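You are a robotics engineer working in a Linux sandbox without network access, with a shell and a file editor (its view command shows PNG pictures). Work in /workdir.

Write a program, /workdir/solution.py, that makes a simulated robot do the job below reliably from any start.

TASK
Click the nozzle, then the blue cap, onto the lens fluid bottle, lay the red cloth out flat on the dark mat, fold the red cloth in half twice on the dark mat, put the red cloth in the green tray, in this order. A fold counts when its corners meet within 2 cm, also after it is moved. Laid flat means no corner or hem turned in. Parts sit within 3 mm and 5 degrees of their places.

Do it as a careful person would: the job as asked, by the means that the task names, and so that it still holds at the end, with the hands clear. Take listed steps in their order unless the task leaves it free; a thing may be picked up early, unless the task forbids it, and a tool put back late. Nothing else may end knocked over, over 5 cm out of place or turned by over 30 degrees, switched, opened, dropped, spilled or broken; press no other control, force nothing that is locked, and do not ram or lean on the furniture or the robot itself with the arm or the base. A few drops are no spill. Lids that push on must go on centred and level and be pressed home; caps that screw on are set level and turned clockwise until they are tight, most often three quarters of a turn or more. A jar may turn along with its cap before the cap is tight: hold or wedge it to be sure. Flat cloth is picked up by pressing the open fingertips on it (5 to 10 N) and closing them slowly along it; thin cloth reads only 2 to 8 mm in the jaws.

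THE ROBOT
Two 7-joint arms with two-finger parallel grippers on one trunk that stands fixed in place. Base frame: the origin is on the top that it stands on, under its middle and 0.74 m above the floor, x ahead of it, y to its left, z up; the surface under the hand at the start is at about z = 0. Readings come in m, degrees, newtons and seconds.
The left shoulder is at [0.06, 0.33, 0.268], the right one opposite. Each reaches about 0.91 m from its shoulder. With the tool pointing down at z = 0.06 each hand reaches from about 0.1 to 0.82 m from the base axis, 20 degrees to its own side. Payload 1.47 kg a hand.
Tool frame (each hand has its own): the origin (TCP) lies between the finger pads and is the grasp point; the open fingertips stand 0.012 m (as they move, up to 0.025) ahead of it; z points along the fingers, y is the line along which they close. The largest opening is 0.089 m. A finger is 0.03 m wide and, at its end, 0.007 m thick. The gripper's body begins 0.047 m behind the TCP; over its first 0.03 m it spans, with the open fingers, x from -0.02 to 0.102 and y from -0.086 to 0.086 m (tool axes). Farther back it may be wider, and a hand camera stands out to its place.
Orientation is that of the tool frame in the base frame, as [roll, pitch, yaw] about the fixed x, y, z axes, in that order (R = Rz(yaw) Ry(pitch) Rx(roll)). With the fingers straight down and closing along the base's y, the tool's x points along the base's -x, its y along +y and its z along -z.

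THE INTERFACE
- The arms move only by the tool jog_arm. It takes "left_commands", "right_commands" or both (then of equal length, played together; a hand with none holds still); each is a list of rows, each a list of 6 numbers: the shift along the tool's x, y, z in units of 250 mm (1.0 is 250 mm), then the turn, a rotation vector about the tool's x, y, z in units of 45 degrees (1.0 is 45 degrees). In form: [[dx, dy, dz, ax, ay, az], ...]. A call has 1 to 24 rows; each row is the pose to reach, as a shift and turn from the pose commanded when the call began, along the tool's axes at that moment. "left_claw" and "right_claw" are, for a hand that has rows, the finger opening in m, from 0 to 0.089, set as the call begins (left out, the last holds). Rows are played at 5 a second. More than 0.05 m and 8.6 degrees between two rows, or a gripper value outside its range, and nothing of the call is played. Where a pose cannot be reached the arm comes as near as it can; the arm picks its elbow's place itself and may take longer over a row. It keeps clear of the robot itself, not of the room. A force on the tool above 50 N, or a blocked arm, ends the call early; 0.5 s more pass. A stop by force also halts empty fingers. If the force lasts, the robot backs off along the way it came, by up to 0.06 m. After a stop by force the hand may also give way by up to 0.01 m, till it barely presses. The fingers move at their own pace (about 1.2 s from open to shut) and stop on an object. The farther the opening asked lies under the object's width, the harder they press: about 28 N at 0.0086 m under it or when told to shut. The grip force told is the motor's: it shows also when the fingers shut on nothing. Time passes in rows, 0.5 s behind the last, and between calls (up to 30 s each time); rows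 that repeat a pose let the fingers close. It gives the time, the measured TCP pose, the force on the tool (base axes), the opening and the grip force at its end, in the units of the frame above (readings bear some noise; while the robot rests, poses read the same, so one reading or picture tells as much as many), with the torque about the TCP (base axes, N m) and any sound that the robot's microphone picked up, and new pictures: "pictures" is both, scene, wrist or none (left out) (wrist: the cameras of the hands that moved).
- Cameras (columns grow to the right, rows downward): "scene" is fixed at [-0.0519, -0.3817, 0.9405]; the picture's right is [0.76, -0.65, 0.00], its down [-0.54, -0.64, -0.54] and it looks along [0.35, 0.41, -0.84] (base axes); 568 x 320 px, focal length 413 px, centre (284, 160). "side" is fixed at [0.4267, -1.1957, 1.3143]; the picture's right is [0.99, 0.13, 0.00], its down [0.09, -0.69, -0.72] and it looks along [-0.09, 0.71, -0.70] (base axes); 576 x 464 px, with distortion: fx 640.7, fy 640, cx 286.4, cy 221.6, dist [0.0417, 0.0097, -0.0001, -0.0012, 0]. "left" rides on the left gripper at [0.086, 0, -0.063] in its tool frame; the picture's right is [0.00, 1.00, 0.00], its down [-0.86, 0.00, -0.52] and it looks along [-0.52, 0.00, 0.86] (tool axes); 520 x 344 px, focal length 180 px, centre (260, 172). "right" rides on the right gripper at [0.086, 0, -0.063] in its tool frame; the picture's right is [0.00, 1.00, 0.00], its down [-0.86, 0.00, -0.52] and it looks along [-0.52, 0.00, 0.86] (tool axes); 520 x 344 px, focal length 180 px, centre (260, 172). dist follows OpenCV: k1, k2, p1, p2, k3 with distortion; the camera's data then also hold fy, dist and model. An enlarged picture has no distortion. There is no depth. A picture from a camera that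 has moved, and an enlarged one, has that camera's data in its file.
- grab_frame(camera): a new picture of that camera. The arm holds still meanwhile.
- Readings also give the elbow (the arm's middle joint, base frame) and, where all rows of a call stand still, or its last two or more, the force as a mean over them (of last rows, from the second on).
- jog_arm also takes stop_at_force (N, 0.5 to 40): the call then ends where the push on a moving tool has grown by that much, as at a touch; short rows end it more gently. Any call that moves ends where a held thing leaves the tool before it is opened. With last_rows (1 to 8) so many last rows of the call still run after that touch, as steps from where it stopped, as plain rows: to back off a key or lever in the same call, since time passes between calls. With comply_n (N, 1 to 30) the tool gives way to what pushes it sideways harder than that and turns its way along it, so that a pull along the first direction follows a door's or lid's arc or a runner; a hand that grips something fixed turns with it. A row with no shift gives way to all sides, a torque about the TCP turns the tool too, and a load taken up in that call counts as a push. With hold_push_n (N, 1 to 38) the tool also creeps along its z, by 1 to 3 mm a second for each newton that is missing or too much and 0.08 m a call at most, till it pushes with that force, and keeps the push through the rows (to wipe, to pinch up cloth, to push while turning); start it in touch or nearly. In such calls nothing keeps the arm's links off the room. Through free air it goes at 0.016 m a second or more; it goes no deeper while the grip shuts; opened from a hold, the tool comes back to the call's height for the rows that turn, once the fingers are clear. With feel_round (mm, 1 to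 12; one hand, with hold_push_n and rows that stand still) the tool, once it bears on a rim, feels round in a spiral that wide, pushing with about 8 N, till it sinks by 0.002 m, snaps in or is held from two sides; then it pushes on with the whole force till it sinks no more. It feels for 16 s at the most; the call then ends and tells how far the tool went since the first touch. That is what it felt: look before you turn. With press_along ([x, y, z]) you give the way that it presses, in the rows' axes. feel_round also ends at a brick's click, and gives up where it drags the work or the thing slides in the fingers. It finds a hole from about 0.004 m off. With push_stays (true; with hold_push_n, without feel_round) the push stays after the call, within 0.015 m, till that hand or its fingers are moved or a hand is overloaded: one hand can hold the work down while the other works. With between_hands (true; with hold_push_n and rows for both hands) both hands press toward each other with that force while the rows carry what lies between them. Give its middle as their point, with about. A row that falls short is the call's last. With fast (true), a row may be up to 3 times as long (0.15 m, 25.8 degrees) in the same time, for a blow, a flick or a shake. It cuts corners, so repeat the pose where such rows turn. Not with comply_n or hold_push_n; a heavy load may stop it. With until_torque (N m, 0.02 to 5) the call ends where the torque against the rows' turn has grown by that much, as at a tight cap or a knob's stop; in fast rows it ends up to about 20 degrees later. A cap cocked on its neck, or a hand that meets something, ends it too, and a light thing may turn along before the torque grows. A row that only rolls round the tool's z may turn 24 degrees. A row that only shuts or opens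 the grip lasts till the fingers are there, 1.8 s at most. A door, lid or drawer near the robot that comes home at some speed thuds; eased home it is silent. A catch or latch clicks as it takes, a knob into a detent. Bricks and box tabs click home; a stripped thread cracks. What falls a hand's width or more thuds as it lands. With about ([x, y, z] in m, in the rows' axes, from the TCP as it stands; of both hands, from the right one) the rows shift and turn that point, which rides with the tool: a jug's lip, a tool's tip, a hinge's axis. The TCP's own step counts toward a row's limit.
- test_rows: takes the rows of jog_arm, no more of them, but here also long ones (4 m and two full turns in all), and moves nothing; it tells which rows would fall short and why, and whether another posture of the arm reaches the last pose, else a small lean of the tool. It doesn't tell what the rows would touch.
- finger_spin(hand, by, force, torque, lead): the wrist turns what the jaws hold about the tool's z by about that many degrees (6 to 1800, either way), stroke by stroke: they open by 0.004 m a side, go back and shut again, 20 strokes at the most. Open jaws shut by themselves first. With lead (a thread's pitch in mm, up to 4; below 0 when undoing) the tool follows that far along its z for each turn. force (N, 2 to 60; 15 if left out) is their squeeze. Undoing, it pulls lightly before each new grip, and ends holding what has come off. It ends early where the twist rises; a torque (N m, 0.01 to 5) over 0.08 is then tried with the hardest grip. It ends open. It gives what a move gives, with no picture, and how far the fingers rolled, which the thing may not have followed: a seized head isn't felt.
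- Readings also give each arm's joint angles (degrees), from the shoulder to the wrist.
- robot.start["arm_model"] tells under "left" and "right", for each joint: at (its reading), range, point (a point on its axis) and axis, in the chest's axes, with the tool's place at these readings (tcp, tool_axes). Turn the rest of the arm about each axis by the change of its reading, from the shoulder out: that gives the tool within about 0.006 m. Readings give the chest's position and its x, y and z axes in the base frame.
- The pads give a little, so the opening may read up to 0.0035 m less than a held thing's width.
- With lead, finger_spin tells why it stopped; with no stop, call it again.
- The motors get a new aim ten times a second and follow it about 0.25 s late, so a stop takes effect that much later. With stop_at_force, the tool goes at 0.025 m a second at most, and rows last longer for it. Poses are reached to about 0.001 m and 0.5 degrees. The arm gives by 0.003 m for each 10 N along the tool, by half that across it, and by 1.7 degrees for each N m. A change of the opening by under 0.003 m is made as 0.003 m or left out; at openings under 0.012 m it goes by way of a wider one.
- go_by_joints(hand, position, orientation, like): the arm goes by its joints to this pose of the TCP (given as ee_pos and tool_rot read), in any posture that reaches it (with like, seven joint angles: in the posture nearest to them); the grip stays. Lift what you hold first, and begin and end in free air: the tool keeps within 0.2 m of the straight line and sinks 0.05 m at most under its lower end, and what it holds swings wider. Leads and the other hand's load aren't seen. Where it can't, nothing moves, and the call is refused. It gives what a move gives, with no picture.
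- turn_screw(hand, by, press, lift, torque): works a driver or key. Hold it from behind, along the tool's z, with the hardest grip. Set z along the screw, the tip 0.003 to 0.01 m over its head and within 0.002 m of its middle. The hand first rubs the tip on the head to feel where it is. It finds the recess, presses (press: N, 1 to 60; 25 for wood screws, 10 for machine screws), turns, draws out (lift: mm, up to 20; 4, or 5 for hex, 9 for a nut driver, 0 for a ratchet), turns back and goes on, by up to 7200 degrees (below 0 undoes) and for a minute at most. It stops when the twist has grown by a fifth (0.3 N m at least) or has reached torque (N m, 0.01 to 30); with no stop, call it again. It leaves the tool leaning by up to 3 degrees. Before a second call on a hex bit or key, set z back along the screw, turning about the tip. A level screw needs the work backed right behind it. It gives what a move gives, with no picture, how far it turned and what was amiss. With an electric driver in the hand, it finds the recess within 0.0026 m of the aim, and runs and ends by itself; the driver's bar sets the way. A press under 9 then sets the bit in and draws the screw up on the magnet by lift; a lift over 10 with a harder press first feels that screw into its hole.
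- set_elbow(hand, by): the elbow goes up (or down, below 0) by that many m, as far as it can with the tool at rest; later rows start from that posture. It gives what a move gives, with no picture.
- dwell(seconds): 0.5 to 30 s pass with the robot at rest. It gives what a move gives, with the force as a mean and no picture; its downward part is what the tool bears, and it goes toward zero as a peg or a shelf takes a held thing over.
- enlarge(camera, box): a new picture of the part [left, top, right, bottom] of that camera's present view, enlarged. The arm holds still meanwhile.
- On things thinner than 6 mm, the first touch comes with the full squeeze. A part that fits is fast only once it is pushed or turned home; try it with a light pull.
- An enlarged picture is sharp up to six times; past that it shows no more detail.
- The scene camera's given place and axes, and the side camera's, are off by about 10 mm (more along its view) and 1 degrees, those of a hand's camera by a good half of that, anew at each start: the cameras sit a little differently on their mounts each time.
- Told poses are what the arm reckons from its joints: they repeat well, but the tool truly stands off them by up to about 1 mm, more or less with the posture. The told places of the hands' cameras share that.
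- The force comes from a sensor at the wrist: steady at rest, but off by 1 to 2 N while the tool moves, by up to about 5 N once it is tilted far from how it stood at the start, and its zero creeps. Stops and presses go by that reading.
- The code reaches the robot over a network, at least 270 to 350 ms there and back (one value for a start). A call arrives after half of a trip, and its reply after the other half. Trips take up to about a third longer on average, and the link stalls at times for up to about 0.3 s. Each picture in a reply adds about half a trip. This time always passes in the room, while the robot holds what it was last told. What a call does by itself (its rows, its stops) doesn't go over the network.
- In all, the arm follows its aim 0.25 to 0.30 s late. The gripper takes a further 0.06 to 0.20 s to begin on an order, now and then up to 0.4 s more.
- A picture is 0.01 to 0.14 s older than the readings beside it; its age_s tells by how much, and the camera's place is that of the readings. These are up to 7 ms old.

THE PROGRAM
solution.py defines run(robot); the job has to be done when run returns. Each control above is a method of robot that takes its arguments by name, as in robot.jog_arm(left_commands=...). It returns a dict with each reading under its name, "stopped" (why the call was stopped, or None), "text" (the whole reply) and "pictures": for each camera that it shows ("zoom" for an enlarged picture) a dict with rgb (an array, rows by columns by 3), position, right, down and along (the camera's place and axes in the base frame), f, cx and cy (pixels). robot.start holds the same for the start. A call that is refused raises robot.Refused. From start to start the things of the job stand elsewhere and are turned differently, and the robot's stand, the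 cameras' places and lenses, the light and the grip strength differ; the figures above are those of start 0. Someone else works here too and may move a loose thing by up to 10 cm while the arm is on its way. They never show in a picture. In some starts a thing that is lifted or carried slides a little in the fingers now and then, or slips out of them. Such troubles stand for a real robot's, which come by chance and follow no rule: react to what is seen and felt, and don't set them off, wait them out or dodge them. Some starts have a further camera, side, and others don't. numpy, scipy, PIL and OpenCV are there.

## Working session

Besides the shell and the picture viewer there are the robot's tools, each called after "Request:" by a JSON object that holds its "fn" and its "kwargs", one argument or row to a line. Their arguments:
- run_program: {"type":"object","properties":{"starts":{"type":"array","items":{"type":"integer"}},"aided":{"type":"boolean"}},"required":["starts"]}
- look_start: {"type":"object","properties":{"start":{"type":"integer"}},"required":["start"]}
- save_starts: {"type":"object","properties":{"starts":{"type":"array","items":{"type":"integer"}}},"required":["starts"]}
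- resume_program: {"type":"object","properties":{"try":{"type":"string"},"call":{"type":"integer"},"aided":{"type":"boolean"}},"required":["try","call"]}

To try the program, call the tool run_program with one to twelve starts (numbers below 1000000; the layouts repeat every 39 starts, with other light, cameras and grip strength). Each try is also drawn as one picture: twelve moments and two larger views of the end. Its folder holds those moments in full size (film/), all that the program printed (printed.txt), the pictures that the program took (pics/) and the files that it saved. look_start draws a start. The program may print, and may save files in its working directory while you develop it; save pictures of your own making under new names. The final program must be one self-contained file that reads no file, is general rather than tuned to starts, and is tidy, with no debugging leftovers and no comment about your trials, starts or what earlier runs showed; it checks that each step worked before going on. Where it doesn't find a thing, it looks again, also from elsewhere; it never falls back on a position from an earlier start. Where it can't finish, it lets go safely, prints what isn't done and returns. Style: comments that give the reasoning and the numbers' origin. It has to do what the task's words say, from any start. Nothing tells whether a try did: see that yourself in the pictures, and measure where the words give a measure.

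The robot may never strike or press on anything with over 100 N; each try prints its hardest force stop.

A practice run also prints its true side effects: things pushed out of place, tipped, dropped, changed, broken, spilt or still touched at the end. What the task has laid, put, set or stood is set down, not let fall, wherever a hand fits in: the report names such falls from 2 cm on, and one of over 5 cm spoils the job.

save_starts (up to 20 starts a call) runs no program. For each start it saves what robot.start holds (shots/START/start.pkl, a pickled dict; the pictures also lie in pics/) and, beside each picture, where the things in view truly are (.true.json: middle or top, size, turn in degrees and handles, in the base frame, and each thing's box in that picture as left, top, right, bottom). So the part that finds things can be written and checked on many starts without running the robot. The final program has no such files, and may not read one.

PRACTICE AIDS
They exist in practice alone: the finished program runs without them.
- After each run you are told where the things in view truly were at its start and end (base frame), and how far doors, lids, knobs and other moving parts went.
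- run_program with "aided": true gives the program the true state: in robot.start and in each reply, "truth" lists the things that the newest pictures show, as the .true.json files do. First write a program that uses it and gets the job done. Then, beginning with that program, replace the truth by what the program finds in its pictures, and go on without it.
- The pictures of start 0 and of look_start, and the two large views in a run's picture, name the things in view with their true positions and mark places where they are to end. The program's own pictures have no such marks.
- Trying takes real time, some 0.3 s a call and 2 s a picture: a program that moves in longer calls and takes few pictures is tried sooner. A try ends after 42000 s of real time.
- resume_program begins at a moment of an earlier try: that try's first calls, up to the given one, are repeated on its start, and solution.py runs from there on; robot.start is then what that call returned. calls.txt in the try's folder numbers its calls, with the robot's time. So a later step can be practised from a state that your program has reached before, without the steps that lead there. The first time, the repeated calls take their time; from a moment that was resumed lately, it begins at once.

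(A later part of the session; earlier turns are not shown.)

View /workdir/views/s.png

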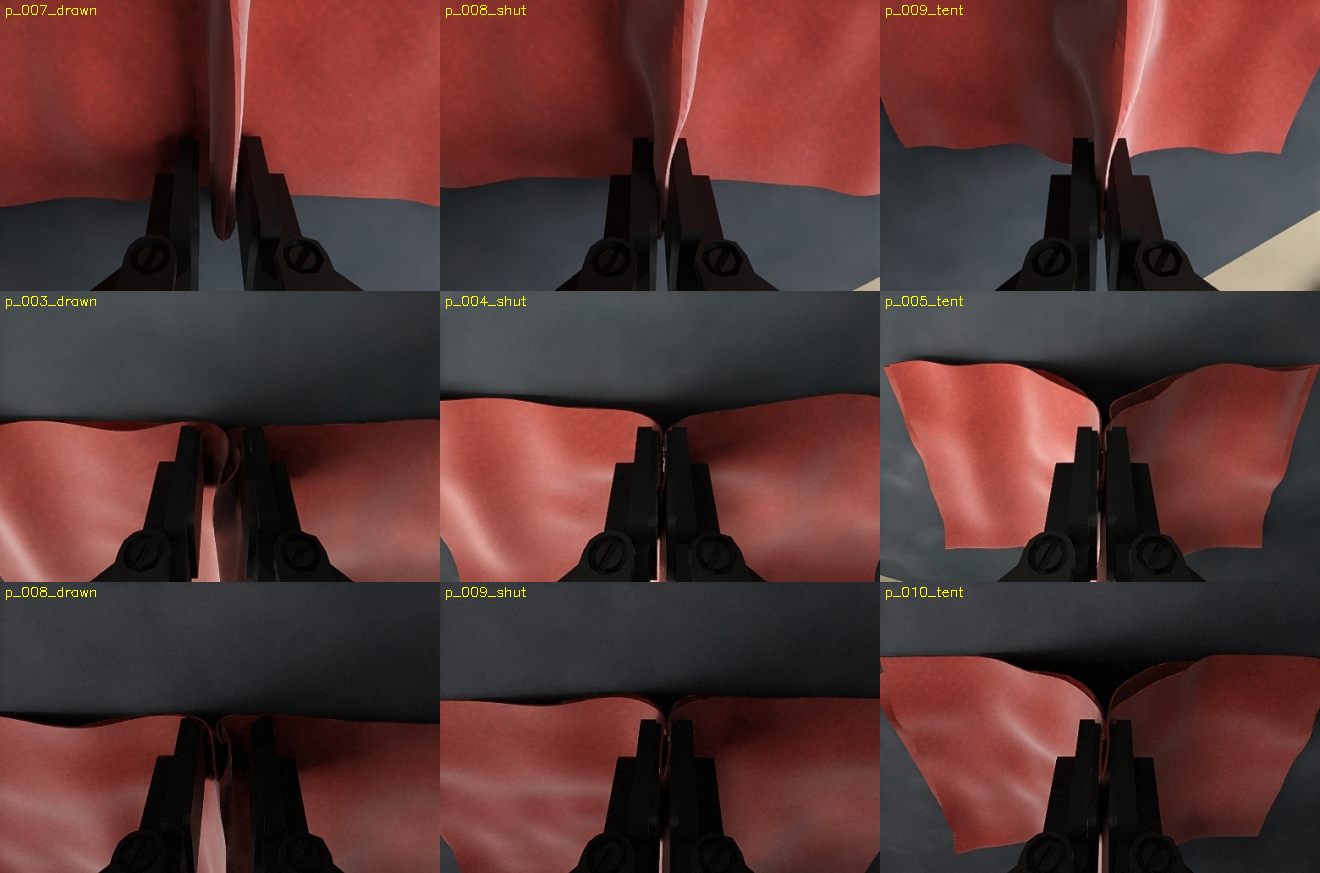

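```bash
cd /workdir && for s in 1 2 4 5 6 8 9 10 13 15 17 18; do grep -oE "t[0-9.]+ real[0-9]+" runs/048_start$s/log.txt | tail -1; done | tr '\n' ';'; echo; cat tools/flow.py | head -30; python3 tools/flow.py 048 | cut -c1-700
```

```text
t779.6 real2007;t1167.5 real2563;t1162.1 real3304;t1154.2 real2043;t1174.8 real3244;t1169.5 real2804;t1185.9 real2865;t1226.3 real3302;t1153.0 real2181;t1163.7 real2678;t1164.4 real2491;t1177.2 real2856;
import sys,glob,re
for d in sorted(glob.glob(f'/workdir/runs/{sys.argv[1]}*'),key=lambda d:(len(d),d)):
    o=[]
    for l in open(d+'/log.txt'):
        w=l.split()
        if not w: continue
        if w[0]=='LOOK': o.append('| %.2f'%float(w[w.index('open')+1]))
        elif w[0]=='PAIR': o.append('p'+w[1][0]+w[2][0]+('o' if w[-1]=='True' else ''))
        elif w[0]=='SWEEP': o.append('x' if float(w[2])<0 else 'sw')
        elif w[0]=='PINCH': o.append('('+' '.join('%.0f'%(float(x)*1e4) for x in re.findall(r"t', ([0-9.]+)",l))+')')
        elif w[0]=='TAUT': o.append('t'+w[1][2:4])
        elif w[0]=='PICK' and w[1] in('first','deep'): o.append(w[2])
        elif w[0]=='PICK' and w[1]=='pre': o.append('P' if w[2]=='1' else 'L')
        elif w[0]=='EXC': o.append('EXC')
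        elif w[0]=='STAGE': o.append('<'+' '.join(w[1:])+'>')
    print(d.split('start')[1]+':',re.sub(r'(x ){2,}','xx ',' '.join(o)))
1: | 0.29 p3h p3h (29 0) (41) t14 | 0.41 p12 (19 24) t25 | 0.86 x | 0.93 sw | 0.96 sw | 0.98 <flat 6> (19 19) | 0.51 | 0.49 | 0.44 <fold1> | 0.44 pNN (53 41) t27 | 0.50 p20 (19 19) t27 | 0.89 x | 0.99 <flat 4> (19 19) | 0.52 <fold1> | 0.26 <packet spread 10> (29) | 0.27 <tray spread 5>
2: | 0.29 p3h (21 15) t17 | 0.70 p01 (21 21) t26 | 0.95 sw | 0.94 sw | 0.94 <flat 5> (21 21) | 0.51 | 0.49 | 0.45 <fold1> | 0.45 p20 (21 21) t28 | 0.92 sw | 0.96 <flat 3> (21 21) | 0.52 <fold1> | 0.27 <packet spread 29> | 0.27 pNh (61 21) t11 | 0.33 p0h (21 25) t14 | 0.53 p30 (25 21) t22 | 0.83 sw | 0.87 sw | 0.89 sw | 0.89 sw | 0.90 sw | 0.91 sw | 0.88 p30o (21 21) t27 | 0.78 x | 0.80 x | 0.80 xx sw | 0.81 xx sw | 0.79 x sw | 0.80 EXC
4: | 0.28 p3h p3h (55 21) t15 | 0.40 p30 (25 21) t26 | 0.92 sw | 0.94 sw | 0.93 sw | 0.96 sw | 0.98 <flat 7> (21 21) | 0.50 | 0.47 | 0.46 <fold1> | 0.46 pNN (55 36) t27 | 0.50 p03 (51 21) t27 | 0.52 pNN (55 15) t24 | 0.50 p13 (25 25) t24 | 0.47 pNN (32 21) t24 | 0.47 p0N (21 25) t24 | 0.40 pNN (101 40) t23 | 0.53 pN0 (21 0) (21) t16 | 0.53 pNN (36 15) t22 | 0.50 p12 (44 21) t20 | 0.37 pNN (21 29) t13 | 0.51 pNN (21 29) t23 | 0.74 p2h (21 21) t12 | 0.32 EXC
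5: | 0.28 p3h (37 23) t17 | 0.38 p32 (23 21) t23 | 0.83 sw | 0.88 sw | 0.92 sw | 0.92 sw | 0.93 sw | 0.94 p01 (21 21) t25 | 0.93 x | 0.96 sw | 0.96 sw | 0.95 sw | 0.95 sw | 0.94 p01o (21 21) t27 | 0.81 x | 0.83 x | 0.83 p2N (21 16) t27 | 0.89 x | 0.94 sw | 0.93 sw | 0.93 sw | 0.95 sw | 0.93 p2No (21 16) t23 | 0.68 x | 0.69 x | 0.69 pNN (21 21) t19 | 0.85 x | 0.90 x | 0.89 x sw | 0.90 sw | 0.87 p23 (21 21) t22 | 0.92 sw | 0.94 sw | 0.95 sw | 0.94 EXC
6: | 0.29 p3h (36 0) (96) t15 | 0.42 pN2 (56 20) t22 | 0.48 p32 (20 20) t26 | 0.91 sw | 0.93 sw | 0.96 sw | 0.97 <flat 7> (20 20) | 0.51 | 0.46 | 0.46 <fold1> | 0.46 pNN (56 32) t27 | 0.48 p02 (20 20) t28 | 0.97 <flat 3> (20 20) | 0.51 <fold1> | 0.27 <packet spread 30> | 0.27 pNh (20 20) t11 | 0.41 p30 (20 32) t22 | 0.69 p21 (20 20) t27 | 0.95 <flat 4> (20 20) | 0.50 <fold1> | 0.27 <packet spread 82> | 0.27 pN2 (16 40) t13 | 0.27 p1h (20 16) t23 | 0.77 sw | 0.81 x | 0.84 x | 0.85 x sw | 0.84 sw | 0.80 EXC
8: | 0.31 p3h (32 20) t20 | 0.46 p32 (20 20) t26 | 0.85 sw | 0.88 sw | 0.87 sw | 0.89 p01o (20 20) t27 | 0.85 x | 0.85 x | 0.85 xx sw | 0.95 sw | 0.96 sw | 0.95 sw | 0.98 sw | 0.98 <flat 14> (20 20) | 0.51 | 0.49 | 0.45 <fold1> | 0.45 pNN (52 20) t27 | 0.51 p23 (28 20) t27 | 0.43 pNN (28 108) t25 | 0.35 pN1 (32 112) t27 | 0.77 x | 0.78 pN2 (88 20) t25 | 0.29 p0h (24 16) t29 | 0.54 p0h (20 28) t20 | 0.46 p0N (24 28) t24 | 0.44 pN0 (20 12) t24 | 0.80 EXC
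9: | 0.32 p3h (25 20) t17 | 0.52 p32 (20 0) (25) t25 | 0.90 x | 0.95 sw | 0.98 <flat 5> (20 20) | 0.50 | 0.46 | 0.46 <fold1> | 0.46 p02 (35 20) t27 | 0.44 pN3 (32 27) t27 | 0.32 p1h (32 20) t17 | 0.39 pNN (15 25) t20 | 0.43 p1N (20 27) t20 | 0.47 p1N (20 88) t32 | 0.37 p0h (20 32) t17 | 0.65 p01 (20 20) t27 | 0.93 sw | 0.93 sw | 0.93 sw | 0.96 p21o (20 20) t26 | 0.81 sw | 0.82 x | 0.82 x | 0.83 xx sw | 0.82 xx sw | 0.82 sw | 0.82 pNNo (20 13) t28 | 0.93 sw | 0.94 sw | 0.95 p10o (20 20) t26 | 0.78 EXC
10: | 0.31 p3h (0 19) (19) t16 | 0.87 p01 (19 19) t27 | 0.92 x | 0.97 sw | 0.97 <flat 5> (19 19) | 0.51 | 0.47 | 0.47 <fold1> | 0.47 pNN (19 57) t27 | 0.51 p32 (19 23) t26 | 0.48 pN2 (27 23) t10 | 0.47 p13 (23 23) t22 | 0.48 pNN (30 30) t26 | 0.49 p32 (23 23) t27 | 0.45 pNN (46 27) t26 | 0.51 p32 (23 23) t27 | 0.46 pNN (30 19) t27 | 0.50 p32 (19 19) t27 | 0.51 pNN (27 19) t22 | 0.61 p32 (19 19) t27 | 0.90 sw | 0.96 sw | 0.96 <flat 15> (19 19) | 0.51 <fold1> | 0.27 <packet spread 25> (19) | 0.27 <tray spread 23>
13: | 0.31 p3h (24 20) t18 | 0.51 p32 (20 20) t23 | 0.93 x | 0.95 sw | 0.95 sw | 0.95 sw | 0.95 p23o (20 20) t27 | 0.76 x | 0.77 x | 0.76 xx sw | 0.74 xx sw | 0.76 pNNo (24 24) t27 | 0.72 x | 0.72 x | 0.72 xx sw | 0.72 xx sw | 0.72 p0No (20 20) t28 | 0.78 x | 0.78 x | 0.78 xx sw | 0.80 xx pNNo (44 28) t25 | 0.66 x | 0.66 x | 0.65 pN2 (20 0) (20) t20 | 0.77 pNN (20 20) t23 | 0.80 pN2 (20 20) t26 | 0.91 sw | 0.94 sw | 0.96 x | 0.96 sw | 0.95 sw | 0.95 sw | 0.95 sw | 0.95 EXC
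15: | 0.31 p3h (32 20) t20 | 0.56 p32 (20 20) t25 | 0.90 x | 0.97 | 0.97 sw | 0.99 <flat 6> (20 20) | 0.51 | 0.48 | 0.42 <fold1> | 0.42 pNN (20 41) t22 | 0.48 p10 (24 24) t27 | 0.45 pNN (20 100) t24 | 0.49 p10 (100 20) t33 | 0.45 pN3 (20 27) t20 | 0.75 pN3 (0 32) (20) t23 | 0.85 x | 0.92 sw | 0.89 x sw | 0.89 x sw | 0.90 x sw | 0.90 x sw | 0.89 sw | 0.87 sw | 0.88 pN1o (20 24) t26 | 0.73 x | 0.74 x | 0.74 xx sw | 0.74 xx p23o (20 20) t28 | 0.76 EXC
17: | 0.30 p2h p2h (26 83) t12 | 0.41 p3N (20 23) t20 | 0.85 x | 0.90 sw | 0.90 sw | 0.91 sw | 0.89 sw | 0.88 p01o (20 20) t27 | 0.85 x | 0.87 x | 0.87 pN2 (20 20) t22 | 0.91 sw | 0.91 sw | 0.94 sw | 0.98 sw | 0.97 <flat 16> (20 20) | 0.50 | 0.45 | 0.45 <fold1> | 0.45 pNN (36 23) t27 | 0.47 p21 (20 43) t28 | 0.53 p21 (17 119) t27 | 0.91 sw | 0.96 sw | 0.96 sw | 0.98 <flat 7> (20 20) | 0.51 <fold1> | 0.30 <packet spread 115> | 0.30 pNh (26 26) t13 | 0.28 EXC
18: | 0.31 p3h (31 19) t19 | 0.49 p32 (19 19) t26 | 0.91 sw | 0.93 sw | 0.95 sw | 0.96 sw | 0.97 <flat 7> (19 19) | 0.52 | 0.49 | 0.45 <fold1> | 0.28 <packet spread 35> | 0.28 pNh (79 31) t12 | 0.27 p2h (17 0) (55) t15 | 0.24 p2h (19 48) t13 | 0.30 p0h (19 24) t24 | 0.37 p3h (89 24) t16 | 0.79 x | 0.88 x | 0.91 sw | 0.92 sw | 0.93 sw | 0.94 sw | 0.98 sw | 0.97 p23o (19 19) t27 | 0.86 sw | 0.85 sw | 0.94 sw | 0.96 sw | 0.96 EXC
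```

```bash
cd /workdir; ls; ls dev tools; wc -l dev/*.py; cat build.sh
```

```text
__pycache__
build.sh
dev
pics
queue.txt
runs
shots
solution.py
start0
tools
views
dev:
aid.py
aid2.py
aid3.py
assemble.py
assemble_v4.py
bench.py
bench_v4.py
cloth.py
cloth_v2.py
cloth_v3.py
cloth_v4.py
cloth_v5.py
cloth_v6.py
clothsee.py
devtools.py
e1.py
e2.py
e3.py
e4.py
flatten.py
flatten_v2.py
flatten_v4.py
flatten_v5.py
flatten_v6.py
fold.py
fold2x.py
fold_v2.py
fold_v3.py
fold_v4.py
fold_v5.py
fold_v6.py
fold_v7.py
lib0.py
motion.py
motion_v4.py
old_cloth.py
r10.py
r11.py
r12.py
r13.py
r14.py
r15.py
r16.py
r17.py
r18.py
r19.py
r20.py
r6.py
r7.py
r8.py
r9.py
res.py
space.py
space_v4.py
things.py
vision.py
x1.py
x2.py
x3.py
x4.py
x5.py
x6.py
x7.py
xbase.py

tools:
armgap.py
c0.py
common.py
crop.py
dry.py
f2.py
flatfeat.py
flow.py
grid.py
grips.py
lag.py
lay.py
ld.py
mesh.py
mont.py
pinches.py
plan.py
seq.py
sheet.py
steps.py
t_cal.py
t_cal2.py
t_m.py
t_mat.py
t_plan.py
tips.py
top.py
vs.py
    37 dev/aid.py
    13 dev/aid2.py
    33 dev/aid3.py
   347 dev/assemble.py
   344 dev/assemble_v4.py
   147 dev/bench.py
   126 dev/bench_v4.py
   207 dev/cloth.py
   176 dev/cloth_v2.py
   184 dev/cloth_v3.py
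   179 dev/cloth_v4.py
   208 dev/cloth_v5.py
   213 dev/cloth_v6.py
   138 dev/clothsee.py
    40 dev/devtools.py
    23 dev/e1.py
    24 dev/e2.py
    24 dev/e3.py
    18 dev/e4.py
   370 dev/flatten.py
   284 dev/flatten_v2.py
   302 dev/flatten_v4.py
   319 dev/flatten_v5.py
   363 dev/flatten_v6.py
   265 dev/fold.py
    86 dev/fold2x.py
   173 dev/fold_v2.py
   193 dev/fold_v3.py
   247 dev/fold_v4.py
   256 dev/fold_v5.py
   251 dev/fold_v6.py
   247 dev/fold_v7.py
    92 dev/lib0.py
   233 dev/motion.py
   215 dev/motion_v4.py
   410 dev/old_cloth.py
    34 dev/r10.py
    17 dev/r11.py
    46 dev/r12.py
     9 dev/r13.py
    26 dev/r14.py
    57 dev/r15.py
    48 dev/r16.py
    34 dev/r17.py
    37 dev/r18.py
    42 dev/r19.py
    52 dev/r20.py
     3 dev/r6.py
     9 dev/r7.py
    27 dev/r8.py
    43 dev/r9.py
    21 dev/res.py
    77 dev/space.py
    75 dev/space_v4.py
   137 dev/things.py
   226 dev/vision.py
    37 dev/x1.py
    18 dev/x2.py
    34 dev/x3.py
    56 dev/x4.py
   133 dev/x5.py
   110 dev/x6.py
    69 dev/x7.py
    34 dev/xbase.py
  8298 total
#!/bin/sh
cd /workdir; f=""; for p in "$@"; do f="$f dev/$p.py"; done; cat $f > solution.py; python3 -m py_compile solution.py
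```

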